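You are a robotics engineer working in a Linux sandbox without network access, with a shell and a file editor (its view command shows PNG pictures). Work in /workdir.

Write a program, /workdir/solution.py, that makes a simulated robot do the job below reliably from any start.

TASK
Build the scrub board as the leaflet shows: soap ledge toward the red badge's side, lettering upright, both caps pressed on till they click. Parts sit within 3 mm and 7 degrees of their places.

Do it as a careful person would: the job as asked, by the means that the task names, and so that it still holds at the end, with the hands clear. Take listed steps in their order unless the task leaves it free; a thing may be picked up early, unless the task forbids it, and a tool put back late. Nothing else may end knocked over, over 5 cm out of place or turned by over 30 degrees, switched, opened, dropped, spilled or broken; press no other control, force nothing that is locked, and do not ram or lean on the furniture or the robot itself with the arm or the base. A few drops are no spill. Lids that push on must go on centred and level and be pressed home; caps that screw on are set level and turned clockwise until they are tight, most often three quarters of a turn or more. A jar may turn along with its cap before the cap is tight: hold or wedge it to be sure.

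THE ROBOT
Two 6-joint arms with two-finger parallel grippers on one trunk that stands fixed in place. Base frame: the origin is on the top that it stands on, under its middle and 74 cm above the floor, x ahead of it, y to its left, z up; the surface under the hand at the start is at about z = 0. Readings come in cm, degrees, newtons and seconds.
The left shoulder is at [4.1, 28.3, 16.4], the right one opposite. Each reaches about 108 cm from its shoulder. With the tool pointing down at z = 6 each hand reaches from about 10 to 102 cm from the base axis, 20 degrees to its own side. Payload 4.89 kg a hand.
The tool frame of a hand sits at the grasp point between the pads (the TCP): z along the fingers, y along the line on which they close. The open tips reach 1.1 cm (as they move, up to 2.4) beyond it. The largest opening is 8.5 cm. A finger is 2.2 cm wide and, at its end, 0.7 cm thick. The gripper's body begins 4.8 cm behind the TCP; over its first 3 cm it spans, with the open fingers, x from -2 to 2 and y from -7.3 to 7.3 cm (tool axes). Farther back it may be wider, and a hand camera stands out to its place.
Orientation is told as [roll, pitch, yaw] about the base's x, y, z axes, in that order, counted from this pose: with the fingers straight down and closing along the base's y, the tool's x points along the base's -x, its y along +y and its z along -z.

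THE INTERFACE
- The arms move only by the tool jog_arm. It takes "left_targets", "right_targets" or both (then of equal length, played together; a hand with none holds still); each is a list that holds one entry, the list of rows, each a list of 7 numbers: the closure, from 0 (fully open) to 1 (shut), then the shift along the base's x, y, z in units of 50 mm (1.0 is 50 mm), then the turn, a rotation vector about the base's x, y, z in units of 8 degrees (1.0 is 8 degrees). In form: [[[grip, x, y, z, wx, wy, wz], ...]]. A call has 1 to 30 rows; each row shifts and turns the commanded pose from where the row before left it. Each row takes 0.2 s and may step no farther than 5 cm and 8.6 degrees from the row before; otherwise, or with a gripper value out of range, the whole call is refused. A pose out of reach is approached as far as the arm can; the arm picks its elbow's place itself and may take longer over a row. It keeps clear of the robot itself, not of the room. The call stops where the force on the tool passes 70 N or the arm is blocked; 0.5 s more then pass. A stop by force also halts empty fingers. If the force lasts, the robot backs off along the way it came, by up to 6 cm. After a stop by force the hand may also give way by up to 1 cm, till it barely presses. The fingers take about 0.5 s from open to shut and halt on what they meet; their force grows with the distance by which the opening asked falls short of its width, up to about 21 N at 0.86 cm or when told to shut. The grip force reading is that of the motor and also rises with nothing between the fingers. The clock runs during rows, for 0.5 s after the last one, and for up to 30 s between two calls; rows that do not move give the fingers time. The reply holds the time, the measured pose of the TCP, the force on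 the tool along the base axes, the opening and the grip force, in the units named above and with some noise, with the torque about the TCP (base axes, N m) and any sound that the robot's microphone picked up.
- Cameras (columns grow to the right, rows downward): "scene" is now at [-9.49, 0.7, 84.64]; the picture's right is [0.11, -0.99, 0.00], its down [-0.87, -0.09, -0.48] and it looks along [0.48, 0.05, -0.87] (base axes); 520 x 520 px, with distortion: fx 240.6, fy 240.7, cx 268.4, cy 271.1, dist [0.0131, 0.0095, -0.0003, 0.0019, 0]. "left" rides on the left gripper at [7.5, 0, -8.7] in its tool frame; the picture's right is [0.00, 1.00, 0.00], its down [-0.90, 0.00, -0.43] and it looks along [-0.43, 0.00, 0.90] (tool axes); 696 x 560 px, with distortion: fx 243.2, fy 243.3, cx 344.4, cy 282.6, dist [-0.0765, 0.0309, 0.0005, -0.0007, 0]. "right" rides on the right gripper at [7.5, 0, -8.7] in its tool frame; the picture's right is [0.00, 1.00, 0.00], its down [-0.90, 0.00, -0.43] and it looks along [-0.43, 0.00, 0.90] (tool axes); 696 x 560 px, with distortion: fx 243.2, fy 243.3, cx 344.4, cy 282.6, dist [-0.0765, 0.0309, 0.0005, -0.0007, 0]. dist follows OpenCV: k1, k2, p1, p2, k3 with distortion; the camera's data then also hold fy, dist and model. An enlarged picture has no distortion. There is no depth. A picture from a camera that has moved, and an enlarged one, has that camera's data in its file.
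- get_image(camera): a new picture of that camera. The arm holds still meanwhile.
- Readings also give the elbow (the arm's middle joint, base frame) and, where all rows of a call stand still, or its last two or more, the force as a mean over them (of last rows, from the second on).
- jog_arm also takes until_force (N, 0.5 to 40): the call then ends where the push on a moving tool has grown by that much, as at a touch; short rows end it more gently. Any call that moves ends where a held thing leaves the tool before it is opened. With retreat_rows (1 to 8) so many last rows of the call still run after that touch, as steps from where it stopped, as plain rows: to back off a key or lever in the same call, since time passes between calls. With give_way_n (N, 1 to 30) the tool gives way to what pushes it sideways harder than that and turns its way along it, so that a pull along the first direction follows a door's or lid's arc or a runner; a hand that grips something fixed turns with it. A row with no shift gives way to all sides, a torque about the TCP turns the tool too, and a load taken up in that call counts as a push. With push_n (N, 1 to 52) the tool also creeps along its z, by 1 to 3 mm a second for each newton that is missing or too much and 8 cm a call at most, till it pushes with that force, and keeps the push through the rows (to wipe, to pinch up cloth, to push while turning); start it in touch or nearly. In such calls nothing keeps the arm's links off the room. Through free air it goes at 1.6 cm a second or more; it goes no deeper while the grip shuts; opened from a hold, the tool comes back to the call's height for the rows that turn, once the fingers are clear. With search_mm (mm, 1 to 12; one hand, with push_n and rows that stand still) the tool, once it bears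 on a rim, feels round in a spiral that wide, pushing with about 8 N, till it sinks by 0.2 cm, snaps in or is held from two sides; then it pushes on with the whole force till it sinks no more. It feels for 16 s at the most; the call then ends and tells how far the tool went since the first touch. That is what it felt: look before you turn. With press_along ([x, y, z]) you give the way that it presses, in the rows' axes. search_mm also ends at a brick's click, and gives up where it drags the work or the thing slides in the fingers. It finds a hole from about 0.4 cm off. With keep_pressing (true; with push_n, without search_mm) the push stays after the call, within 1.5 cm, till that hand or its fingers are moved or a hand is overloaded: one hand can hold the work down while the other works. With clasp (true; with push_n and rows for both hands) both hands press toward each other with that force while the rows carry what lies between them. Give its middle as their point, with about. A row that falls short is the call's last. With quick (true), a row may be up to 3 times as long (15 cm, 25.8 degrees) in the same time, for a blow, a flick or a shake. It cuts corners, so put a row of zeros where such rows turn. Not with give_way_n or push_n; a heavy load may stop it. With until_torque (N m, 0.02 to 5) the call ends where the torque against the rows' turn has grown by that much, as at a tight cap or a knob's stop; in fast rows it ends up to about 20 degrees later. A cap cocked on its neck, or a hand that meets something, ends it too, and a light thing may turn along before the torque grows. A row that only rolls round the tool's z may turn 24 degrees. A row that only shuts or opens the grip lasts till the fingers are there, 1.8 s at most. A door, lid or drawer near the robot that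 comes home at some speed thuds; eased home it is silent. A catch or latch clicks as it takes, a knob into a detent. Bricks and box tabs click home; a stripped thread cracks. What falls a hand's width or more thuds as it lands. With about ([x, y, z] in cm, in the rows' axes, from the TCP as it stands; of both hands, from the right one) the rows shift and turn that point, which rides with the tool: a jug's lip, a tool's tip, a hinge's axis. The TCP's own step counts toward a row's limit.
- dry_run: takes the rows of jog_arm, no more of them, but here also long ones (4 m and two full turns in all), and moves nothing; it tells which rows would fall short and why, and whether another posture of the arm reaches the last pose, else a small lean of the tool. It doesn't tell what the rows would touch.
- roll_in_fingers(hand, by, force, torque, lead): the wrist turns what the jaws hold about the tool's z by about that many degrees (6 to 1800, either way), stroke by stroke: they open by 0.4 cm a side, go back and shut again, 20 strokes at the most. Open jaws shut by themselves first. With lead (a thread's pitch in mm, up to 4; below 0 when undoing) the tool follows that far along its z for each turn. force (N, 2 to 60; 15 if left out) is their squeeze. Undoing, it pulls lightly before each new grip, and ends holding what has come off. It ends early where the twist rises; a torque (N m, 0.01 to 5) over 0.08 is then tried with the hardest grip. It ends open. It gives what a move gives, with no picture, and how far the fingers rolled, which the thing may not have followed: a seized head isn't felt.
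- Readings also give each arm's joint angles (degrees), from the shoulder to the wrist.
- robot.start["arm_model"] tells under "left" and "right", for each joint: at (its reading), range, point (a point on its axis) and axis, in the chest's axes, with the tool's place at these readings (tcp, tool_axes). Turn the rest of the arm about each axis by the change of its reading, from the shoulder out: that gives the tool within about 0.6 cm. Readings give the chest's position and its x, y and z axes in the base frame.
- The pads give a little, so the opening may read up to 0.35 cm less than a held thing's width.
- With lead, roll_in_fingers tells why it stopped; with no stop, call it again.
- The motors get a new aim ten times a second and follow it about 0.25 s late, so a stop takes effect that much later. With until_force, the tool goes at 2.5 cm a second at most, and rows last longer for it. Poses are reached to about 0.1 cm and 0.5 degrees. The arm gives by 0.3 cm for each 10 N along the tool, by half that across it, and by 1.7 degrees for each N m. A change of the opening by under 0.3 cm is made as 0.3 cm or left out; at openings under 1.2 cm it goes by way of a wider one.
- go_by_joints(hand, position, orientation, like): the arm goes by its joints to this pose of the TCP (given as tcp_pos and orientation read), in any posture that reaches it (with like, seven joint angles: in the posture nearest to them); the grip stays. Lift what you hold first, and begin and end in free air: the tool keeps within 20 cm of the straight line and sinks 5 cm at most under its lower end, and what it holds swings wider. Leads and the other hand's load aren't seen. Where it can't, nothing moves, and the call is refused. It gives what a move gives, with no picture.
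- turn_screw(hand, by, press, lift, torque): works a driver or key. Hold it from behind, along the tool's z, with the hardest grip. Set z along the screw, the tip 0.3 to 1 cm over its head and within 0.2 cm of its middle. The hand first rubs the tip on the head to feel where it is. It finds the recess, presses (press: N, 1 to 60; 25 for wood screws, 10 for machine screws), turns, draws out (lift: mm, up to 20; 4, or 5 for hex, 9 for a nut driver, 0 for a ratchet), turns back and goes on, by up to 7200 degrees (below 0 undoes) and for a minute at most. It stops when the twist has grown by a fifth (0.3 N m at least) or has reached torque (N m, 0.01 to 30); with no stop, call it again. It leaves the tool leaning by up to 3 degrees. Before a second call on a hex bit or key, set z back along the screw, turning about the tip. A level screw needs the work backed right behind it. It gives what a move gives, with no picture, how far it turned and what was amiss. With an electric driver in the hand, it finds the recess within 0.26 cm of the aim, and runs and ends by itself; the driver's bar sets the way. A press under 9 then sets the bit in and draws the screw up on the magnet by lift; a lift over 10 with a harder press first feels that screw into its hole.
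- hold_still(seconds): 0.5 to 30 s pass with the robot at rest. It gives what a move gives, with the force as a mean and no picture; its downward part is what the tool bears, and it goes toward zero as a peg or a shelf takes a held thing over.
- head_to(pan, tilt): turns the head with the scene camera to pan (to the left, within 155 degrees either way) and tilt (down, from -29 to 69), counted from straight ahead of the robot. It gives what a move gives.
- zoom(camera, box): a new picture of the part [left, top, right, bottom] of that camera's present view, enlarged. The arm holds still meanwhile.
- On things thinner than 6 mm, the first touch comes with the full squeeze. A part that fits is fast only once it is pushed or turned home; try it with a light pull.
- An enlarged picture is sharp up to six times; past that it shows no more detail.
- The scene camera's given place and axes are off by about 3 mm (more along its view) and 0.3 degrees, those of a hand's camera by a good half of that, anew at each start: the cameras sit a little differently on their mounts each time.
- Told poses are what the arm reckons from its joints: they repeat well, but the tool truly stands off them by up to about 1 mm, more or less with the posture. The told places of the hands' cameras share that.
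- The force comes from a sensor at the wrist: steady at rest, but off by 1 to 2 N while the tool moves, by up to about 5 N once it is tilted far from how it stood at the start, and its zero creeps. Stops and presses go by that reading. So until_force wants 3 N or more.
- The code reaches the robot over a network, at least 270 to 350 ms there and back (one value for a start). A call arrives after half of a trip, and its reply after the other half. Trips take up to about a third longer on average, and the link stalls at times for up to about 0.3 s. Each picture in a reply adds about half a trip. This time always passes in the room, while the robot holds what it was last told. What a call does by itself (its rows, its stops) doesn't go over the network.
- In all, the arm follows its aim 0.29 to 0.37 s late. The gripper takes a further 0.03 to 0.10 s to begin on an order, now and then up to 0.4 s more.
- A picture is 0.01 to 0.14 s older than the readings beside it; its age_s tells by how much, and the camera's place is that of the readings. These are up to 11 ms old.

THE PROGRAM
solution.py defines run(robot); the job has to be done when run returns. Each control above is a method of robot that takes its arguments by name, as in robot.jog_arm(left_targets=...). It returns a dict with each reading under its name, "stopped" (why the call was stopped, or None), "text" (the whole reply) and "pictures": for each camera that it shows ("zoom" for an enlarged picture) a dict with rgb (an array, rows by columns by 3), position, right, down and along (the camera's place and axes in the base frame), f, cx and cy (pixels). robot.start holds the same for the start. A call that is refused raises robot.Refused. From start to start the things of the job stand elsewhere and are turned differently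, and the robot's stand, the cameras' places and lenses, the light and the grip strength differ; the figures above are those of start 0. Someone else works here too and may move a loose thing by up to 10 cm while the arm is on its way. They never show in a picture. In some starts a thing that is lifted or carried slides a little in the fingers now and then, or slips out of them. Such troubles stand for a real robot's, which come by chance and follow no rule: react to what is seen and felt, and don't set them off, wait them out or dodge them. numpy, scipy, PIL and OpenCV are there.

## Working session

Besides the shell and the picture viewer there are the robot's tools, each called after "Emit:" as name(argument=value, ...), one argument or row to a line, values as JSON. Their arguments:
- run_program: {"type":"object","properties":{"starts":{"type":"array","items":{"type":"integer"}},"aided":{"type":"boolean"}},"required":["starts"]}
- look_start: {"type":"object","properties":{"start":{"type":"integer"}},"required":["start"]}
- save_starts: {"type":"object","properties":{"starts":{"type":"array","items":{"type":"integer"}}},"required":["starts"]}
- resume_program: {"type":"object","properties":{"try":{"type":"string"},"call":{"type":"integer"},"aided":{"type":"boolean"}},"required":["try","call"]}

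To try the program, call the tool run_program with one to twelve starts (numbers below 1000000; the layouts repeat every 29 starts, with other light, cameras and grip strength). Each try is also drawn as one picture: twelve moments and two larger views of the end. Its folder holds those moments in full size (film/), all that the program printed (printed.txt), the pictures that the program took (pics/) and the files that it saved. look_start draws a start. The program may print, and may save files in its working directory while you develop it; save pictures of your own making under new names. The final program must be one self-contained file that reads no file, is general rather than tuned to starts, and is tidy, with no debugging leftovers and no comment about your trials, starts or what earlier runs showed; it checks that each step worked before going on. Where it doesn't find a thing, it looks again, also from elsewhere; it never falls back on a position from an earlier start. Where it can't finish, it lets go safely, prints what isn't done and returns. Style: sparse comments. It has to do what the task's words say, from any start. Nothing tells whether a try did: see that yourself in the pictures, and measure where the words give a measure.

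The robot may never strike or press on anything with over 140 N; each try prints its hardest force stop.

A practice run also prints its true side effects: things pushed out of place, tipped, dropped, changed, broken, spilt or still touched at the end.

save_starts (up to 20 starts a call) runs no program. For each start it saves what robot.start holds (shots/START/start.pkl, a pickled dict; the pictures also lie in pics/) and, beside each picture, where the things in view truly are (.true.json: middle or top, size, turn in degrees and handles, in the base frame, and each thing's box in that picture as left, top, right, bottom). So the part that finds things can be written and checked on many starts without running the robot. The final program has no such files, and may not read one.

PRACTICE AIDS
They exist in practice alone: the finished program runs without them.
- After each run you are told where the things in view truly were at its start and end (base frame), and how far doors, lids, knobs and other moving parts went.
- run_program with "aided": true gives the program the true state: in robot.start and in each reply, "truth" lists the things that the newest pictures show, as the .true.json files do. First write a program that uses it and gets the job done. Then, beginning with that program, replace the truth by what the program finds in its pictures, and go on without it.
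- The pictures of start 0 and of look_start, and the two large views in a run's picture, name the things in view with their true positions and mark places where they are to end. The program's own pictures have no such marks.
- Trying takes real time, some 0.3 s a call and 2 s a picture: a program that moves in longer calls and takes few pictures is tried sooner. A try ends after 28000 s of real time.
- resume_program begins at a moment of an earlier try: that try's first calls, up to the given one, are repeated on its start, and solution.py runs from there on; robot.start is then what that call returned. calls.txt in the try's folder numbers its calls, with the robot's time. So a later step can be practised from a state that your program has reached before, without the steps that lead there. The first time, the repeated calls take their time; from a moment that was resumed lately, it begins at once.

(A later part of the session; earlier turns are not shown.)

```bash
cd /workdir && cp tmp/final_2.py solution.py && cat build.sh && cat src/a_base.py src/b_shapes.py
```

```text
#!/bin/sh
cd /workdir
if [ "$1" = final ]; then cat src/[a-x]_*.py > solution.py; else cat src/[a-z]_*.py > solution.py; fi
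python3 -m py_compile solution.py && wc -l solution.py
"""Builds the scrub board: 4 zinc slats, 3 wooden slats, soap ledge, head panel, crown rail, 2 caps.

Lengths are in cm and angles in degrees. A pose is a 4 x 4 matrix in the base frame.
"""
import collections
import contextlib
import copy
import functools
import itertools
import math

import cv2
import numpy as np
from scipy.spatial.transform import Rotation

X, Y, Z = np.eye(3)


# ---------------------------------------------------------------- geometry

def unit(v):
    return np.asarray(v, float) / (np.linalg.norm(v) + 1e-12)


def pose(place=(0, 0, 0), axes=None):
    T = np.eye(4)
    T[:3, 3] = place
    if axes is not None:
        T[:3, :3] = axes
    return T


def shift(x=0.0, y=0.0, z=0.0):
    return pose((x, y, z))


def turn(axis, angle):
    return pose(axes=Rotation.from_rotvec(np.asarray(axis, float) * angle, degrees=True).as_matrix())


def inv(T):
    return pose(-T[:3, :3].T @ T[:3, 3], T[:3, :3].T)


def apply(T, points):
    return np.asarray(points, float) @ T[:3, :3].T + T[:3, 3]


def rotvec(A, B):
    """The turn about the base axes that leads from pose A to pose B."""
    return Rotation.from_matrix(B[:3, :3] @ A[:3, :3].T).as_rotvec(degrees=True)


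def angle(u, v):
    return math.degrees(math.acos(np.clip(unit(u) @ unit(v), -1, 1)))


def distance(A, B):
    return float(np.linalg.norm(A[:3, 3] - B[:3, 3]))


def at_height(T, z):
    return pose((T[0, 3], T[1, 3], z), T[:3, :3])


def flat(x, y, z, yaw):
    return shift(x, y, z) @ turn(Z, yaw)


def heading(T):
    return math.degrees(math.atan2(T[1, 0], T[0, 0]))


def axes_from(z, x):
    z = unit(z)
    x = unit(x - z * (x @ z))
    return np.column_stack([x, np.cross(z, x), z])


def box(x0, x1, y0, y1, z0, z1):
    return np.array([sorted((x0, x1)), sorted((y0, y1)), sorted((z0, z1))], float).T


def box_distance(points, boxes):
    """Signed distance of each point from the nearest box."""
    q = np.abs(points[:, None] - boxes.mean(1)) - (boxes[:, 1] - boxes[:, 0]) / 2
    return (np.linalg.norm(np.maximum(q, 0), axis=-1) + np.minimum(q.max(-1), 0)).min(1)


def box_surface(b, step):
    grids = [np.linspace(lo, hi, max(2, math.ceil((hi - lo) / step) + 1)) for lo, hi in b.T]
    points = np.stack(np.meshgrid(*grids, indexing='ij'), -1).reshape(-1, 3)
    return points[box_distance(points, b[None]) > -1e-6]


def hidden_by(points, eye, boxes, grow):
    """Which points the boxes hide from the eye."""
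    d = (eye - points + 1e-9)[:, None]
    t0, t1 = (boxes[:, 0] - grow - points[:, None]) / d, (boxes[:, 1] + grow - points[:, None]) / d
    near, far = np.minimum(t0, t1).max(-1), np.maximum(t0, t1).min(-1)
    return ((near < far) & (far > 0) & (near < 1)).any(1)


def grid(xs, ys, zs):
    return np.stack(np.meshgrid(xs, ys, zs, indexing='ij'), -1).reshape(-1, 3).astype(float)


def between(A, B, share):
    return pose(A[:3, 3] + (B - A)[:3, 3] * share, turn(rotvec(A, B), share)[:3, :3] @ A[:3, :3])


def straight(A, B, step=4.0, swing=8.0):
    n = max(1, math.ceil(distance(A, B) / step), math.ceil(np.linalg.norm(rotvec(A, B)) / swing))
    return [between(A, B, k / n) for k in range(1, n + 1)]


# ---------------------------------------------------------------- the arms

DOWN = turn(Y, 180)
TRAVEL_Z = 33.5
FULL_OPENING = 8.5
WRIST_BACK = 24.2
UPPER_ARM, MOVING, WRIST = slice(0, 18), slice(8, None), slice(34, None)


def upright_tool(x, y, z, yaw=0.0):
    return flat(x, y, z, yaw) @ DOWN


def camera_pose(picture):
    return pose(picture['position'], np.column_stack([picture[k] for k in ('right', 'down', 'along')]))


def tip_reach(opening):
    return 2.5 - 1.4 * (max(opening - 2.0, 0) / 6.5) ** 2


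def hand_boxes(opening):
    """Boxes that enclose the hand, in its tool frame: fingers first, then body, camera and side box."""
    g, tip = opening / 2, tip_reach(opening)
    boxes = []
    for s in (-1, 1):
        boxes += [box(-1.1, 1.1, s * g, s * (g + 0.7), tip - 3.8, tip),
                  box(-0.9, 0.9, s * (g + 0.6), s * (g + 1.3), tip - 4.4, tip - 0.6),
                  box(-1.95, 1.95, s * g, s * (g + 3.2), -5.0, tip - 4.0),
                  box(-1.5, 1.5, s * (g + 2), s * min(g + 4.8, 7.4), -9.5, tip - 6.0),
                  box(-1.5, 1.5, s * 3, s * 7.1, -9.5, -5.6)]
    return np.array(boxes + [box(-2, 2, -4.3, 4.3, -8, -4.7), box(-3.8, 3.8, -3.8, 3.8, -15, -7.8),
                             box(-5.3, -3, -1.65, 1.65, -12, -8.15), box(3.5, 9.8, -1.3, 1.3, -11.9, -8.1)])


class Arm:
    """One arm with its elbow up: where its links lie for a tool pose, and routes between poses."""

    def __init__(self, name, start):
        self.name = name
        self.side = 1 if name == 'left' else -1
        self.base = np.add(start['arm_model'][name]['point'][0], start['chest position'])
        self.home = upright_tool(self.base[0] + 32, self.base[1] + 3 * self.side, TRAVEL_Z)
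        self.held = self.source = None
        self.closure, self.width, self.spheres = 0.0, 0.0, self.links(self.home)
        self.read(start)
        self.aim = self.tool
        self.picture = start['pictures'][name]
        self.mount = inv(self.tool) @ camera_pose(self.picture)
        self.camera_fix, self.grey = np.zeros(6), None

    def read(self, reply):
        axes = Rotation.from_euler('xyz', reply[self.name + '_orientation'], degrees=True).as_matrix()
        self.tool = pose(reply[self.name + '_tcp_pos'], axes @ DOWN[:3, :3])
        self.opening = reply[self.name + '_grip_width']
        links = self.links(self.tool)
        if links is not None:
            self.spheres = links

    def load(self):
        return self.held.at(self.tool @ self.held.T)

    def wrist(self, place, z):
        """The wrist's middle, the normal of the arm's plane and the axis of the second wrist joint."""
        middle = place - WRIST_BACK * z
        v = middle[:2] - self.base[:2]
        radius = np.linalg.norm(v)
        if radius < 15:
            return None
        a = math.atan2(v[1], v[0]) + self.side * math.asin(13.4 / radius)
        normal = np.array([-math.sin(a), math.cos(a), 0])
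        axis = np.cross(z, normal)
        return (middle, normal, unit(axis)) if np.linalg.norm(axis) > 0.4 else None

    def twist(self, T):
        wrist = self.wrist(T[:3, 3], T[:3, 2])
        return None if wrist is None else math.degrees(math.atan2(wrist[2] @ -T[:3, 1], wrist[2] @ -T[:3, 0]))

    def links(self, T):
        """Spheres (x, y, z, radius) along the links from the shoulder out, or None out of reach."""
        wrist = self.wrist(T[:3, 3], T[:3, 2])
        if wrist is None or abs(self.twist(T)) > 171:
            return None
        middle, normal, axis = wrist
        ahead, inward = np.cross(normal, Z), -self.side * normal
        second = middle - 10 * axis
        first = second - 12.7 * inward
        r, h = (first - self.base) @ ahead, first[2] - self.base[2]
        span = math.hypot(r, h)
        if not 12.5 < span < 79.5:
            return None
        a = math.atan2(h, r) + math.acos((span ** 2 + 42.5 ** 2 - 39.2 ** 2) / (85 * span))
        if a > math.radians(170):
            return None
        elbow = self.base + 42.5 * (math.cos(a) * ahead + math.sin(a) * Z)
        chain = [(self.base - 16 * Z, self.base + 2 * Z, 7.0, 4), (self.base, self.base + 15 * inward, 6.2, 4),
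                 (self.base + 13.8 * inward, elbow + 13.8 * inward, 5.6, 10), (elbow + 15 * inward, elbow, 6.2, 4),
                 (elbow, first, 4.6, 12), (first - 2 * inward, second, 4.4, 6), (second, middle, 4.4, 4),
                 (middle - 2 * T[:3, 2], middle + 8 * T[:3, 2], 4.2, 5)]
        return np.vstack([np.column_stack([np.linspace(p, q, n), np.full(n, size)]) for p, q, size, n in chain])

    def route(self, A, B):
        """Poses from A to B round the arm's base, with the last joint kept off its limit."""
        twists = self.twist(A), self.twist(B)
        if None in twists:
            return None
        ends = [T[:3, 3] - self.base for T in (A, B)]
        polar = [np.array([math.hypot(*v[:2]), math.atan2(v[1], v[0]), v[2]]) for v in ends]
        lean = Rotation.align_vectors([B[:3, 2]], [A[:3, 2]])[0].as_rotvec(degrees=True)
        for n in (1, 2, 3, 4, 6, 8, 11, 14, 18, 23, 30, 38, 48, 60):
            path = [A]
            for s in np.arange(1, n + 1) / n:
                r, a, h = polar[0] + s * (polar[1] - polar[0])
                place = self.base + (r * math.cos(a), r * math.sin(a), h)
                z = turn(lean, s)[:3, :3] @ A[:3, 2]
                wrist = self.wrist(place, z)
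                if wrist is None:
                    return None
                path.append(pose(place, axes_from(z, -wrist[2])) @ turn(Z, -twists[0] - s * (twists[1] - twists[0])))
                if distance(*path[-2:]) > 4.2 or np.linalg.norm(rotvec(*path[-2:])) > 8.2:
                    break
            else:
                return path[1:]
        return None


# ---------------------------------------------------------------- shapes

def edge(p, q, first, second, sharp=True, step=0.5, least=4):
    """Points along an edge: place, direction, the normals of its two faces, and whether it is sharp."""
    p, q = np.array(p, float), np.array(q, float)
    n = int(np.clip(np.linalg.norm(q - p) / step, least, 24))
    places = p + np.outer((np.arange(n) + 0.5) / n, q - p)
    return np.hstack([places, np.tile([*unit(q - p), *first, *second, sharp], (n, 1))])


def box_edges(boxes):
    edges = []
    for b, k, i, j in itertools.product(boxes, range(3), (0, 1), (0, 1)):
        a, c = (k + 1) % 3, (k + 2) % 3
        p, q = b.copy()
        p[a] = q[a] = b[i, a]
        p[c] = q[c] = b[j, c]
        first, second = np.eye(3)[a] * (2 * i - 1), np.eye(3)[c] * (2 * j - 1)
        e = edge(p, q, first, second)
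        beside = [box_distance(e[:, :3] + 0.02 * d, boxes) for d in (first - second, second - first)]
        edges.append(e[np.minimum(*beside) > 0])
    return edges


def painted(x, y, z0, z1):
    """A rectangle on the upright face at y."""
    corners, normal = grid([-x, x], [y], [z0, z1])[[0, 1, 3, 2]], Y * np.sign(y)
    return np.vstack([edge(p, q, normal, normal) for p, q in zip(corners, np.roll(corners, -1, 0))])


def turned(profile, x=0.0, sharp=False, n=24):
    """Edges of a round body about z, from its outline as (radius, z) going up."""
    edges = []
    slopes = [unit((b[1] - a[1], a[0] - b[0])) for a, b in zip(profile, profile[1:])]
    for a in np.arange(n) * 2 * np.pi / n:
        out, before, after = (np.array([math.cos(t), math.sin(t), 0]) for t in a + np.array([0, -1, 1]) * np.pi / n)
        points = [x * X + r * out + z * Z for r, z in profile]
        for k, (s, c) in enumerate(slopes):
            if s > 0.1:
                edges.append(edge(*points[k:k + 2], s * before + c * Z, s * after + c * Z, False, 0.3, 2))
            if k:
                below = slopes[k - 1][0] * out + slopes[k - 1][1] * Z
                edges.append([[*points[k], *np.cross(Z, out), *below, *(s * out + c * Z), sharp]])
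    return np.vstack(edges)


class Shape:
    """Boxes that enclose a thing, and the edges by which it is found. x is its length and z its up."""

    def __init__(self, solid=(), marks=(), envelope=(), filling=()):
        self.drawn, self.marks = np.reshape(solid, (-1, 2, 3)), marks
        self.solid = np.reshape([*solid, *filling], (-1, 2, 3))
        self.boxes = np.array([*self.solid, *envelope])
        self.bounds = np.array([self.boxes[:, 0].min(0), self.boxes[:, 1].max(0)])

    def edges(self):
        return np.vstack([*box_edges(self.drawn), *self.marks])

    def skin(self):
        points = np.vstack([box_surface(b, 0.8) for b in self.boxes])
        return points[box_distance(points, self.boxes) > -0.05]


@functools.cache
def hand_shape(opening):
    return Shape(envelope=hand_boxes(opening))


def centred(x, y, z):
    return box(-x, x, -y, y, -z, z)


def slat_shape(face, rib):
    return Shape([centred(8, 0.27, 1), centred(7.3, face, 1), centred(7.3, 0.65, rib)])


@functools.cache
def frame_shape(steps_done):
    solid, marks, dowels = [box(-8.12, 8.12, -1.2, 1.2, 1.3, BAR_TOP)], [], []
    for s in (-1, 1):
        solid += [box(s * 8.12, s * 10.21, -1.2, 1.2, 1.25, POST_TOP), box(s * 7.22, s * 10.39, -6.2, 6.2, 0, 1.25)]
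        for t in (-1, 1):
            solid += [box(s * 7.41, s * 8.12, t * 0.34, t * 1.2, 1.25, POST_TOP - 0.6),
                      box(s * 7.41, s * 8.12, t * 0.55, t * 1.2, POST_TOP - 0.6, POST_TOP)]
        dowels.append(box(s * DOWEL - 0.5, s * DOWEL + 0.5, -0.5, 0.5, POST_TOP, DOWEL_TOP))
        marks.append(turned([(0.5, POST_TOP), (0.5, DOWEL_TOP - 0.25), (0.33, DOWEL_TOP), (0, DOWEL_TOP)], s * DOWEL))
    filling = [b + seat for kind, seat in STEPS[:steps_done] for b in SHAPES[kind].boxes]
    return Shape(solid, marks, dowels, filling)


def panel_shape():
    border = [painted(x, y, -z, z) for y in (-0.6, 0.6) for x, z in ((6.87, 1.8), (6.68, 1.61))]
    return Shape([centred(8, 0.27, 2.2), centred(7.3, 0.6, 2.2)], border)


def rail_shape():
    holes = np.vstack([turned([(0.7, 0.7), (0.6, 0.7), (0, 0.7)], s * DOWEL, True, 16) for s in (-1, 1)])
    return Shape([centred(10.8, 1.5, 0.7)], [holes, holes * np.append(np.tile([1, 1, -1], 4), 1)])


BOARD_TOP, BAR_TOP, POST_TOP, DOWEL_TOP, DOWEL = 0.9, 3.5, 23.55, 26.2, 9.17
CAP_OUTLINE = [(0, -1.05), (1.1, -1.05), (1.1, 0.55), (0.5, 1.05), (0, 1.05)]
PEGS = [box(x - 0.5, x + 0.5, y - 0.4, y + 0.4, BOARD_TOP, 1.8) for x in (-28.1, -16.3) for y in (10, 12)]
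SHAPES = {
    'zinc': slat_shape(0.53, 0.68),
    'wood': slat_shape(0.44, 0.5),
    'ledge': Shape([box(-8, 8, -0.27, 0.27, -0.7, 0.65), box(-7.28, 7.28, -2.98, 0.62, -0.7, 0.65),
                    box(-7.28, 7.28, -2.98, -2.6, -0.7, 1.2)]),
    'panel': panel_shape(),
    'rail': rail_shape(),
    'cap': Shape(marks=[turned(CAP_OUTLINE, n=32)], envelope=[centred(1.1, 1.1, 1.05)]),
    'board': Shape([box(-32, 32, -13.47, 13.47, 0, 0.8)], envelope=[box(-32, 32, -13.5, 13.5, 0.8, BOARD_TOP), *PEGS]),
    'leaflet': Shape(marks=[painted(21, -0.01, 0, 30)], envelope=[box(-21, 21, 0, 17, 0, 30)]),
}
RIMMED_CAP = Shape(marks=[turned(CAP_OUTLINE, sharp=True, n=32)], envelope=SHAPES['cap'].boxes)

# The leaflet's steps, with each part's seat in the frame. The badge is on the frame's -y side.
STEPS = [*(('zinc', (0, 0, z)) for z in (4.5, 6.5, 8.5, 10.5)), *(('wood', (0, 0, z)) for z in (12.5, 14.5, 16.5)),
         ('ledge', (0, 0, 18.2)), ('panel', (0, 0, 21.05)), ('rail', (0, 0, 24.25)),
         ('cap', (DOWEL, 0, 26.0)), ('cap', (-DOWEL, 0, 26.0))]


class Thing:
    def __init__(self, kind, T, shape=None):
        self.kind, self.T, self.shape, self.score = kind, T, shape or SHAPES[kind], 0.0

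    def at(self, T):
        return Thing(self.kind, T, self.shape)

    @property
    def place(self):
        return apply(self.T, self.shape.bounds.mean(0))

    @property
    def corners(self):
        return apply(self.T, grid(*self.shape.bounds.T))

    def gap(self, points):
        return box_distance(apply(inv(self.T), points), self.shape.boxes)

    def is_clear_of(self, points, margin):
        local = apply(inv(self.T), points)
        near = box_distance(local, self.shape.bounds[None]) < margin
        return not near.any() or (box_distance(local[near], self.shape.boxes)
                                  >= np.broadcast_to(margin, near.shape)[near]).all()
```

```bash
cd /workdir && cat src/e_room.py
```

```text
# ---------------------------------------------------------------- planning

Grasp = collections.namedtuple('Grasp', 'T width cost skew firm', defaults=(0, True))
Pick = collections.namedtuple('Pick', 'arm grasp opening cost drag', defaults=(None,))
BACK_OFF = shift(z=-6)
SKIM = shift(z=1.2)
PITCHES = (0, 10, -10, 20, -20, 30, -30, 42, -42)
CLEARANCES = ((0, 0.7, 2.0), (3, 0.25, 1.3), (8, 0.05, 0.9))  # cost, margin round the hand, play in the fingers
DRAGS = sorted(grid(range(-12, 13, 3), range(-12, 13, 3), (0, 25, -25, 50, -50)),
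               key=lambda move: math.hypot(*move / (1, 1, 6)))[1:]  # x, y, yaw
RAKES = ((1.6, 0), (0.9, 0), (0.5, 0), (0, 0.15), (0, 0.45), (0, 0.8))  # depth behind a part, share across its top
ENTRY_GAP = 0.7
WAY_IN = ((-0.25, -ENTRY_GAP, 5), (-0.25, 0.7, 5), (0.08, 0.7, 5), (0.12, 0.9, 0), (0, 1.2, 0))  # out, depth, slant
LONGEST_SLIDE = 9.6
SELF_MARGIN = 4.3
TABLE = Thing('table', pose(), Shape(envelope=[box(-60, 140, -140, 140, -20, 0)]))
MAST = [box(-14, 8.2, -3, 3, 6.5, 12.5), box(-20, 3, -3, 3, 0, 25), box(-20, -1, -3, 3, 25, 70),
        *(box(-x, x, -y, y, 0, 10) for x, y in ((5.6, 3.2), (4.6, 4.6), (3.2, 5.6)))]
WALLS = [box(-0.2, 60, -99, 99, 0, 99), box(-130, 60, -140, -77, 0, 99), box(-130, 60, 80, 140, 0, 99)]
SHELF, LAUNDRY = box(-32.3, 60, -99, 99, 66.5, 99), box(-59, 60, 50, 99, 0, 16)


def fixtures(x, y):
    """What to keep off: the robot's mast, and the furniture, given the back wall's x and the parts board's y."""
    return Thing('fixtures', pose(), Shape(envelope=[*MAST, *(b + (x, y, 0) for b in (*WALLS, SHELF, LAUNDRY))]))


def sphere_gap(a, b):
    return (np.linalg.norm(a[:, None, :3] - b[:, :3], axis=2) - a[:, None, 3] - b[:, 3]).min()


def lean(T):
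    return angle(T[:3, 2], -Z)


def cap_grasps():
    """Grasps by the sides and by the ends. The skewed ones are for dragging a cap that lies against something."""
    skews = (0, 15, -15, 30, -30)
    for yaw, pitch in itertools.product(range(0, 360, 15), range(-180, 180, 15)):
        tilt = math.radians(min(abs(pitch), 180 - abs(pitch), 45))
        depth = min(0.55, (0.9 - 1.1 * math.sin(tilt)) / math.cos(tilt))
        for lift, aside, skew in itertools.product((0, 0.5) if depth > 0.2 else (0,), (0, 0.55, -0.55),
                                                   (0,) if yaw % 180 else skews):
            T = turn(Z, yaw) @ turn(Y, pitch) @ DOWN @ shift(aside, 0, depth - lift - tip_reach(2.2))
            yield Grasp(T, 2.2, abs(pitch) / 10 + 4 * lift + 6 * abs(aside) + abs(skew), skew, not skew)
    for yaw, flip, depth, skew in itertools.product(range(0, 360, 15), (90, -90), (0.5, 0.05), skews):
        T = turn(Z, yaw) @ turn(X, flip) @ shift(z=depth - tip_reach(2.1))
        yield Grasp(T, 2.1, 14 - depth + abs(skew), skew, not skew)


def bar_grasps(kind):
    for roll, yaw in itertools.product((0, 90, 180, -90), (0, 180)):
        side = turn(X, roll) @ turn(Z, yaw)
        skin = apply(inv(side), SHAPES[kind].skin)
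        (end, _, z0), z1 = skin.min(0), skin[:, 2].max()
        y0, y1 = np.percentile(skin[skin[:, 2] > z0 + 0.6, 1], (0, 100))
        offsets = (2.3, 3, 1.6, 0, -2.3, -3, 4.5, -4.5) if roll % 180 == 0 else (-3, 3, -4.5, 4.5, 0)
        offsets += (end + 2, -end - 2, end + 1.1, -end - 1.1)
        lifts = (1.5, 2.6) if z1 - z0 > 3 else (0.45, 1.1, 1.47) if z1 - z0 > 1.95 else (0.32, 0.7, 0.85)
        for (rank, offset), (high, lift), pitch, skew in itertools.product(
                enumerate(offsets), enumerate(lifts), PITCHES, (0, 12, -12)):
            lift += np.sin(np.radians(np.abs([pitch, skew]))) @ (1.1, (y0 - y1) / 2)
            tips = shift(offset, (y0 + y1) / 2, z0 + lift)
            T = side @ tips @ turn(Y, pitch) @ DOWN @ shift(z=-tip_reach(y1 - y0))
            if high < 2 or abs(pitch) < 15:
                cost = rank / 2 + 2.5 * high + abs(pitch) / 7 + abs(skew) / 3
                yield Grasp(T, y1 - y0, cost, skew, abs(offset) < 4 and high < 2)


@functools.cache
def grasps_of(kind):
    """The ways to hold a part, as tool poses in the part's frame, the handiest first.
    Only a firm grasp, near the middle, keeps the part from swinging down."""
    return sorted(cap_grasps() if kind == 'cap' else bar_grasps(kind), key=lambda g: g.cost)


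def firm_grasps(part):
    return [g for g in grasps_of(part.kind) if g.firm]


def handy_grasps(part):
    """The best few of the firm grasps from above; a cap's lean toward its top."""
    reach = 49 if part.kind == 'cap' else 33
    grasps = [g for g in firm_grasps(part)
              if not g.skew and lean(part.T @ g.T) < reach and abs((part.T @ g.T)[2, 1]) < 0.3]
    return [g for g in grasps[:24] if part.kind != 'cap' or g.cost < grasps[0].cost + 1]


def rakes(part, bearing, depth, across):
    """The ways to set the shut fingertips this deep behind a part, or else on its top, as grasps of no width."""
    outline, offsets = (part.shape.edges[:, :3], [0]) if part.kind == 'cap' else (part.shape.skin, (0, 3, -3, 6, -6))
    for offset, pitch, flip in itertools.product(offsets, PITCHES[1::2], (0, 180) if depth else (0, 90, 180, 270)):
        spot = flat(*part.place + offset * part.T[:3, 0], bearing)
        points = apply(inv(spot) @ part.T, outline)
        ahead, _, heights = points[abs(points[:, 1]) < 1.3].T
        top = ahead[heights > heights.max() - 0.15]
        behind = ahead.min() - 0.25 - depth * math.tan(math.radians(pitch))
        corner = spot @ shift(behind if depth else top.min() + across * np.ptp(top), 0, heights.max() - depth)
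        tips = corner @ turn(Y, pitch) @ shift(-0.7 if flip % 180 else -1.1) @ turn(Z, flip)
        yield Grasp(inv(part.T) @ tips @ DOWN @ shift(z=-tip_reach(0)), 0, abs(offset) + pitch / 10)


def grasp_pose(part, grasp):
    """Where the tool closes. With a skew, the pads roll the part into line."""
    return part.T @ turn(X, grasp.skew) @ grasp.T


def same_looks(kind):
    """The turns that leave a part as it was."""
    if kind == 'cap':
        return [turn(Z, a) for a in range(0, 360, 30)]
    return [pose(), turn(Z, 180), turn(X, 180), turn(Y, 180)][:{'ledge': 1, 'panel': 2}.get(kind, 4)]


def entry_height(kind, seat):
    """How far above its seat a part is just clear of the frame."""
    top = DOWEL_TOP if kind in ('rail', 'cap') else POST_TOP
    return top + ENTRY_GAP - seat[2] - SHAPES[kind].bounds[0, 2]


class Room:
    """What is known of the things on the table, and the free ways between them."""

    def __init__(self, start):
        self.arms = [Arm(name, start) for name in ('left', 'right')]
        self.fixtures = fixtures(69, 3)
        self.board = self.frame = self.leaflet = self.bare = None
        self.loose, self.tried = [], []

    def other(self, arm):
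        return self.arms[arm is self.arms[0]]

    def things(self, but=None):
        return [t for t in (self.frame, self.leaflet, *self.loose) if t and t is not but]

    def hand(self, T, opening):
        return Thing('hand', T, hand_shape(round(opening, 1)))

    def view(self, arm, T, picture=None, rival=None):
        other, links = self.other(arm), arm.links(T)
        blockers = [Thing('hand', T, Shape(envelope=hand_boxes(arm.opening)[:-1])),
                    self.hand(*(rival or (other.tool, other.opening))), self.fixtures]
        spheres = np.vstack([(arm.spheres if links is None else links)[:WRIST.start],
                             other.links(rival[0]) if rival else other.spheres])
        told = T @ arm.mount if picture is None else camera_pose(picture)
        return View(picture or arm.picture, told, arm, T, blockers, spheres)

    def is_free(self, arm, T, opening, margin=0.8, but=None, load=None, rival=None, load_margin=-0.2):
        """Whether the arm fits at this pose. The other arm is at the rival's pose and opening, or where it is now."""
        other, links = self.other(arm), arm.links(T)
        rival_links = other.spheres if rival is None else other.links(rival[0])
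        if links is None or rival_links is None:
            return False
        if min(sphere_gap(links[WRIST], links[UPPER_ARM]), sphere_gap(links[MOVING], rival_links)) < SELF_MARGIN:
            return False
        hand, spheres = self.hand(T, opening), np.vstack([rival_links, links[UPPER_ARM]])
        if not hand.is_clear_of(spheres[:, :3], spheres[:, 3] + SELF_MARGIN - 0.4):
            return False
        points, centres, radii = apply(T, hand.shape.skin), links[MOVING, :3], links[MOVING, 3]
        if not all(t.is_clear_of(points, 0.08) and t.is_clear_of(centres, radii + 1) for t in (TABLE, self.board) if t):
            return False
        things = [*self.things(but), self.fixtures, self.hand(*(rival or (other.tool, other.opening)))]
        if not all(t.is_clear_of(points, margin) and t.is_clear_of(centres, radii + margin + 0.5) for t in things):
            return False
        load = load and load.at(T @ load.T)
        return not load or (load.is_clear_of(spheres[:, :3], spheres[:, 3] - 1.5)
                            and all(t.is_clear_of(apply(load.T, load.shape.skin), load_margin) for t in things))

    def climb(self, arm, T, opening, **checks):
        """A free straight way from this pose to the height of travel."""
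        for direction in (Z, -T[:3, 2], *(Z + 0.4 * d for d in (X, Y, -Y, -X)), Z + 0.7 * X):
            top = shift(*direction * (TRAVEL_Z - T[2, 3]) / max(direction[2], 0.3)) @ T
            path = straight(T, top, 2.5)
            if all(self.is_free(arm, P, opening, **checks) for P in path):
                return path
        return None

    def way(self, arm, goal, opening, but=None):
        """A free way for the arm and its load to the goal: straight if it is near, else over the things."""
        start, checks = arm.aim, dict(margin=0.25, but=but, load=arm.held)
        path = straight(start, goal, 2.5)
        if len(path) < 7 and all(self.is_free(arm, P, opening, **checks) for P in path):
            return path
        top = at_height(start, max(start[2, 3], TRAVEL_Z) if arm.held else TRAVEL_Z)
        up = self.climb(arm, start, opening, **checks) or straight(start, top, 2.5)
        down = self.climb(arm, goal, opening, **checks)
        if down is None:
            return None
        levels = [upright_tool(*T[:3, 3], heading(T @ DOWN)) for T in (up[-1], down[-1])]
        wide = [shift(y=12 * arm.side) @ T for T in (up[-1], down[-1])]
        detours = [[], levels, [arm.home], [upright_tool(45, 15 * arm.side, TRAVEL_Z)], wide[:1], wide[1:], wide]
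        for room, stops in itertools.product((1.8, -0.2) if arm.held else (0,), detours):
            stops = [up[-1], *stops, down[-1]]
            legs = [arm.route(A, B) for A, B in zip(stops, stops[1:])]
            if None not in legs and all(self.is_free(arm, P, opening, load_margin=room, **checks)
                                        for leg in legs for P in leg):
                return (up if distance(start, up[-1]) > 0.3 else []) + sum(legs, []) + down[-2::-1] + [goal]
        return None

    def parked(self, arm):
        return self.other(arm).home, FULL_OPENING

    def viewpoint(self, arms, points, eye, reach, but=None, yaw=None, rivals=None):
        """The arm and tool pose with the best sight of the points from within reach of this eye.
        The other arm is parked, or else moves between the rivals' poses."""
        options, steps = [], range(-reach, reach + 1, 6)
        for arm, a, step in itertools.product(arms, range(0, 360, 45), grid(steps, steps, [0])):
            T = upright_tool(0, 0, TRAVEL_Z, a + (yaw or 0))
            T[:2, 3] += (eye + step - (T @ arm.mount)[:3, 3])[:2]
            if arm.links(T) is not None:
                turning = abs(arm.twist(T) - (arm.twist(arm.aim) or 0)) if yaw is None else 8 * min(a, 360 - a)
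                options.append((0.012 * np.linalg.norm(step) + turning / 1200 + 0.15 * (arm is not arms[0]), arm, T))
        best = (-9, None, None)
        for cost, arm, T in sorted(options, key=lambda o: o[0]):
            others = rivals or [self.parked(arm)]
            if 1 - cost > best[0] and all(self.is_free(arm, T, FULL_OPENING, rival=rival) for rival in others):
                sight = self.view(arm, T, rival=others[0]).sees(points, self.things(but)).mean()
                if sight - cost > best[0] and (not rivals or self.way(arm, T, arm.opening)):
                    best = sight - cost, arm, T
        return best[1:]

    def lookout(self, holder, T, seat):
        """Where the other hand sees a part that the holder has over its seat, and stays out of the holder's way."""
        arm, load = self.other(holder), holder.held.at(T @ holder.held.T)
        points = np.vstack([load.corners, apply(self.frame.T, grid([-9, 9], [-1.3, 1.3], [21, 24]))])
        eye = load.place + 28 * unit((arm.base - load.place) * (1, 1, 0))
        depth = min(entry_height(load.kind, seat), 12)
        rivals = [(shift(*step) @ T, holder.opening) for step in (0 * Z, -depth * Z, 2 * unit(eye - load.place))]
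        rivals = [r for r in rivals if holder.links(r[0]) is not None]
        return self.viewpoint([arm], points, eye, 12, self.frame, rivals=rivals)[1]

    def seating(self, arm, kind, grip, width, seat, margin=0.15):
        """The part's pose in the frame when seated with this grip, and how far above it the hand has to let go."""
        def is_free(T, height):
            P = shift(*self.frame.T[:3, 2] * height) @ T
            return self.is_free(arm, P, width + 1.6, margin, rival=self.parked(arm))

        options, top = [], entry_height(kind, seat) + 1
        slide = min(LONGEST_SLIDE, top - 3.5) if kind in ('zinc', 'wood') else 0
        for look in same_looks(kind):
            T = self.frame.T @ shift(*seat) @ look @ grip
            if lean(T) < 44 and arm.links(T) is not None:
                options.append((abs(arm.twist(T)), shift(*seat) @ look, T))
        for _, seated, T in sorted(options, key=lambda o: o[0]):
            if all(is_free(T, height) for height in np.arange(slide, top + 1, 1.0)):
                return seated, min(itertools.takewhile(lambda h: is_free(T, h), np.linspace(slide, 0, 33)))
        return None

    def way_in(self, arm, seated):
        """Dips one end of a slanted part in its groove, shifts it home and levels it, so that the other end fits."""
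        flush = shift(z=entry_height(arm.held.kind, seated[:3, 3]) - ENTRY_GAP) @ seated @ inv(arm.held.T)
        for end in np.array([-1, 1]) * (1 if flush[0, 3] > 0 else -1):
            corner = shift(8 * end, 0, POST_TOP)
            stops = [self.frame.T @ shift(out * end, 0, -depth) @ corner @ turn(Y, slant * end) @ inv(corner) @ flush
                     for out, depth, slant in WAY_IN]
            if all(self.is_free(arm, T, arm.opening, 0.1) for T in stops):
                break
        return stops

    def reaches(self, arm, part, grasp, opening, margin):
        T, checks = grasp_pose(part, grasp), dict(margin=margin, but=part, rival=self.parked(arm))
        return (all(self.is_free(arm, P, opening, **checks) for P in (T, *straight(T, T @ BACK_OFF, 2)))
                and self.climb(arm, T @ BACK_OFF, opening, **checks) is not None)

    def lifts(self, pick, part):
        return self.climb(pick.arm, grasp_pose(part, pick.grasp), pick.grasp.width, margin=0.05, but=part,
                          load=part.at(inv(pick.grasp.T)), rival=self.parked(pick.arm)) is not None

    def times_tried(self, T):
        return sum(np.abs((T - P) * (8, 8, 8, 1)).max() < 2 for P in self.tried)

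    def picks(self, part, grasps, clearances=CLEARANCES, wanted=lambda grasp: True):
        """Those of the grasps that an arm can reach: the roomy ones first, then the tight ones."""
        options = []
        for arm, grasp in itertools.product(self.arms, grasps):
            T = grasp_pose(part, grasp)
            level = 0.15 if part.kind == 'cap' else abs((part.T @ grasp.T)[2, 1]) if grasp.skew else 0.6
            if lean(T) < 49 and (abs(T[2, 1]) < level or not grasp.width) and arm.wrist(T[:3, 3], T[:3, 2]):
                cost = grasp.cost + abs(arm.twist(T)) / 200 + 0.6 * (arm.side * part.place[1] < 0)
                options.append((cost + 2 * self.times_tried(T), arm, grasp))
        options.sort(key=lambda o: o[0])
        for (extra, margin, play), (cost, arm, grasp) in itertools.product(clearances, options):
            if wanted(grasp) and self.reaches(arm, part, grasp, grasp.width + play, margin):
                yield Pick(arm, grasp, grasp.width + play, cost + extra)

    def is_handy(self, part, grasps):
        return any(self.lifts(pick, part) for pick in self.picks(part, grasps, CLEARANCES[:1]))

    def plan_pick(self, part, seat=None):
        """How to pick a part up: if there is one, with a grasp by which it can go straight to its seat."""
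        def suits(grasp):
            return seat and min(lean(look @ grasp.T) for look in same_looks(part.kind)[:4]) < 36

        detour = None
        for pick in self.picks(part, firm_grasps(part), wanted=lambda g: not detour or suits(g)):
            if self.lifts(pick, part):
                grasp = pick.grasp
                if not seat or suits(grasp) and self.seating(pick.arm, part.kind, grasp.T, grasp.width, seat, 0.35):
                    return pick
                detour = detour or pick._replace(cost=pick.cost + 30)
        return detour

    def plan_drag(self, part, grasps, moves=DRAGS, next_grasps=handy_grasps):
        """How to drag a part, with one of the grasps and by one of the moves, to a place where it can be picked up."""
        picks = list(itertools.islice(self.picks(part, grasps), 12))
        roll = max((0, 90, 180, -90), key=lambda roll: (part.T @ turn(X, -roll))[2, 2])
        rest = copy.copy(self)
        rest.loose = [t for t in self.loose if t is not part]
        for x, y, yaw in moves if picks else ():
            drag = shift(x, y) @ shift(*part.place) @ turn(Z, yaw) @ shift(*-part.place)
            moved = part.at(drag @ part.T)
            if not all(t.is_clear_of(apply(moved.T, part.shape.skin), 2.5) for t in (*rest.things(), self.fixtures)):
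                continue
            pick = next((p for p in picks if self.drags(p, part, drag)), None)
            if part.kind != 'cap':
                moved.T = flat(*moved.T[:3, 3], heading(moved.T)) @ turn(X, roll)
            moved.T = shift(z=BOARD_TOP + 0.1 - moved.corners[:, 2].min()) @ moved.T
            if pick and rest.is_handy(moved, next_grasps(moved)):
                return pick._replace(drag=drag)
        return None

    def plan_rake(self, part):
        """How to draw out a part that can't be gripped, and how deep the fingertips get behind it.
        Where no rake frees it at once, a short one will do that leaves more room over it."""
        def room(step):
            return min(t.gap(body_points(part) + step + 3 * Z).min() for t in (*self.things(part), self.fixtures))

        yaws = range(0, 360, 30) if part.kind == 'cap' else (90, 270)
        for (depth, across), yaw in itertools.product(RAKES, yaws):
            bearing = heading(part.T) + yaw
            ways = list(rakes(part, bearing, depth, across))
            moves = apply(turn(Z, bearing), grid((6, 9, 12, 3.5), [0], [0]))
            pick, short = self.plan_drag(part, ways, moves, firm_grasps), shift(*moves[-1])
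            if pick is None and room(0) + 1.5 < min(room(moves[-1]), 7):
                picks = itertools.islice(self.picks(part, ways), 12)
                pick = next((p._replace(drag=short) for p in picks if self.drags(p, part, short)), None)
            if pick:
                return pick, depth
        return None, 0

    def drags(self, pick, part, drag):
        T = (SKIM if pick.grasp.width else pose()) @ grasp_pose(part, pick.grasp)
        overlap = min(t.gap(apply(part.T, part.shape.skin)).min() for t in (*self.things(part), self.fixtures))
        checks = dict(margin=0.05, but=part, rival=self.parked(pick.arm), load=part.at(inv(T) @ shift(z=0.2) @ part.T),
                      load_margin=min(overlap, 0) - 0.2)
        return (self.is_free(pick.arm, drag @ T, pick.grasp.width + 1.6, **checks)
                and all(self.is_free(pick.arm, P, pick.grasp.width, **checks) for P in straight(T, drag @ T, 1.0, 5.0)))

    def plan_handover(self, giver, seat):
        """Where the giver holds out its part, and the grasp with which the other hand takes it at right angles."""
        taker, held = self.other(giver), giver.held
        grip = inv(held.T)
        grasps = [g for g in grasps_of(held.kind) if not g.skew and abs(g.T[0, 2]) < 0.01
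                  and abs(angle(g.T[:3, 2], grip[:3, 2]) - 90) < 25 and 5 < abs(g.T[0, 3] - grip[0, 3]) < 8]
        direct = [g for g in grasps if self.seating(taker, held.kind, g.T, g.width, seat, 0.35)]
        places = sorted(grid(range(22, 50, 5), range(-24, 25, 6), (14, 22, 30, 36)), key=lambda p: p[2] + abs(p[1]) / 4)
        for grasp, place, yaw in itertools.product((direct or grasps)[:4], places, (0, 25, -25)):
            both = pose(axes=axes_from(grip[:3, 2] + grasp.T[:3, 2], grip[:3, 2] - grasp.T[:3, 2]))
            P = flat(*place, yaw - 90 * giver.side) @ turn(X, 180) @ inv(both)
            given, taken, opening = P @ grip, P @ grasp.T, grasp.width + 2
            if (all(self.is_free(giver, T, giver.opening + 1.6, 0.5, rival=(taken, grasp.width))
                    for T in (given, given @ BACK_OFF))
                    and all(self.is_free(taker, T, opening, 0.5, rival=(given, giver.opening))
                            for T in (taken, taken @ BACK_OFF))
                    and self.is_free(giver, given, giver.opening, 2, load=held, rival=self.parked(giver))
                    and self.climb(giver, given @ BACK_OFF, giver.opening + 1.6, rival=(taken, grasp.width), margin=0.3)
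                    and self.climb(taker, taken @ BACK_OFF, opening, rival=(given, giver.opening), margin=0.3)
                    and self.way(giver, given, giver.opening)):
                return given, grasp
        return None

    def plan_set_down(self, arm):
        """The tool pose that sets the held part on a free spot from which it can be picked up well.
        A cap is set down more upright than it was."""
        held, grip = arm.held, inv(arm.held.T)
        if held.kind == 'cap':
            pitch = angle(grip[:3, 2], -Z)
            tilt = max(pitch - 45, 0) if pitch < 68 else max(pitch - 45, 90) if pitch < 155 else 180
            rest = turn(grip[:3, 1] * np.sign(np.cross(grip[:3, 2], -Z) @ grip[:3, 1] + 1e-9), tilt)
        else:
            rest = min((turn(X, roll) for roll in (0, 90, 180, -90)), key=lambda R: lean(R @ grip))
        low = min(apply(rest, held.shape.edges[:, :3])[:, 2].min(),
                  apply(rest @ grip, self.hand(grip, arm.opening).shape.skin)[:, 2].min() + 0.1)
        things, handy = [*self.things(), self.fixtures], handy_grasps(held.at(rest))
        spots = grid(np.arange(14, 62, 3), np.arange(-38, 46, 3), [0])
        spots[:, 2] = floor_height(self.board, spots) - low
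        remote = np.linalg.norm(spots - (36, 24 * arm.side, 0), axis=1) + 12 * (floor_height(self.board, spots) == 0)
        gaps = np.min([t.gap(spots) for t in things], 0)
        for room, k, yaw in itertools.product((9, 5, 2.5), np.argsort(remote), (0, 90, 180, 270, 45, 135, 225, 315)):
            if gaps[k] > room:
                part = held.at(flat(*spots[k], heading(self.board.T) + yaw) @ rest)
                T, skin = part.T @ grip, apply(part.T, held.shape.skin)
                if (self.is_bare(part) and all(t.is_clear_of(skin, room) for t in things)
                        and self.is_free(arm, shift(z=0.3) @ T, arm.opening + 1.6)
                        and self.is_handy(part, handy) and self.way(arm, shift(z=2) @ T, arm.opening)):
                    return T
        return None

    def is_bare(self, part):
        """Whether the part would stand wholly on the flat of the board, or wholly on table seen to be empty."""
        ground = apply(part.T, part.shape.skin) * (1, 1, 0)
        ground = np.vstack([ground + step for step in grid([-1, 1], [-1, 1], [0])])
        heights = floor_height(self.board, ground)
        if heights.any():
            return heights.all() and self.board.is_clear_of(ground + 1.5 * Z, 0.3)
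        cells = np.rint((ground - MAP[0, 0])[:, :2] / CELL).astype(int)
        return self.bare[tuple(np.clip(cells, 0, np.array(self.bare.shape) - 1).T)].all()
```

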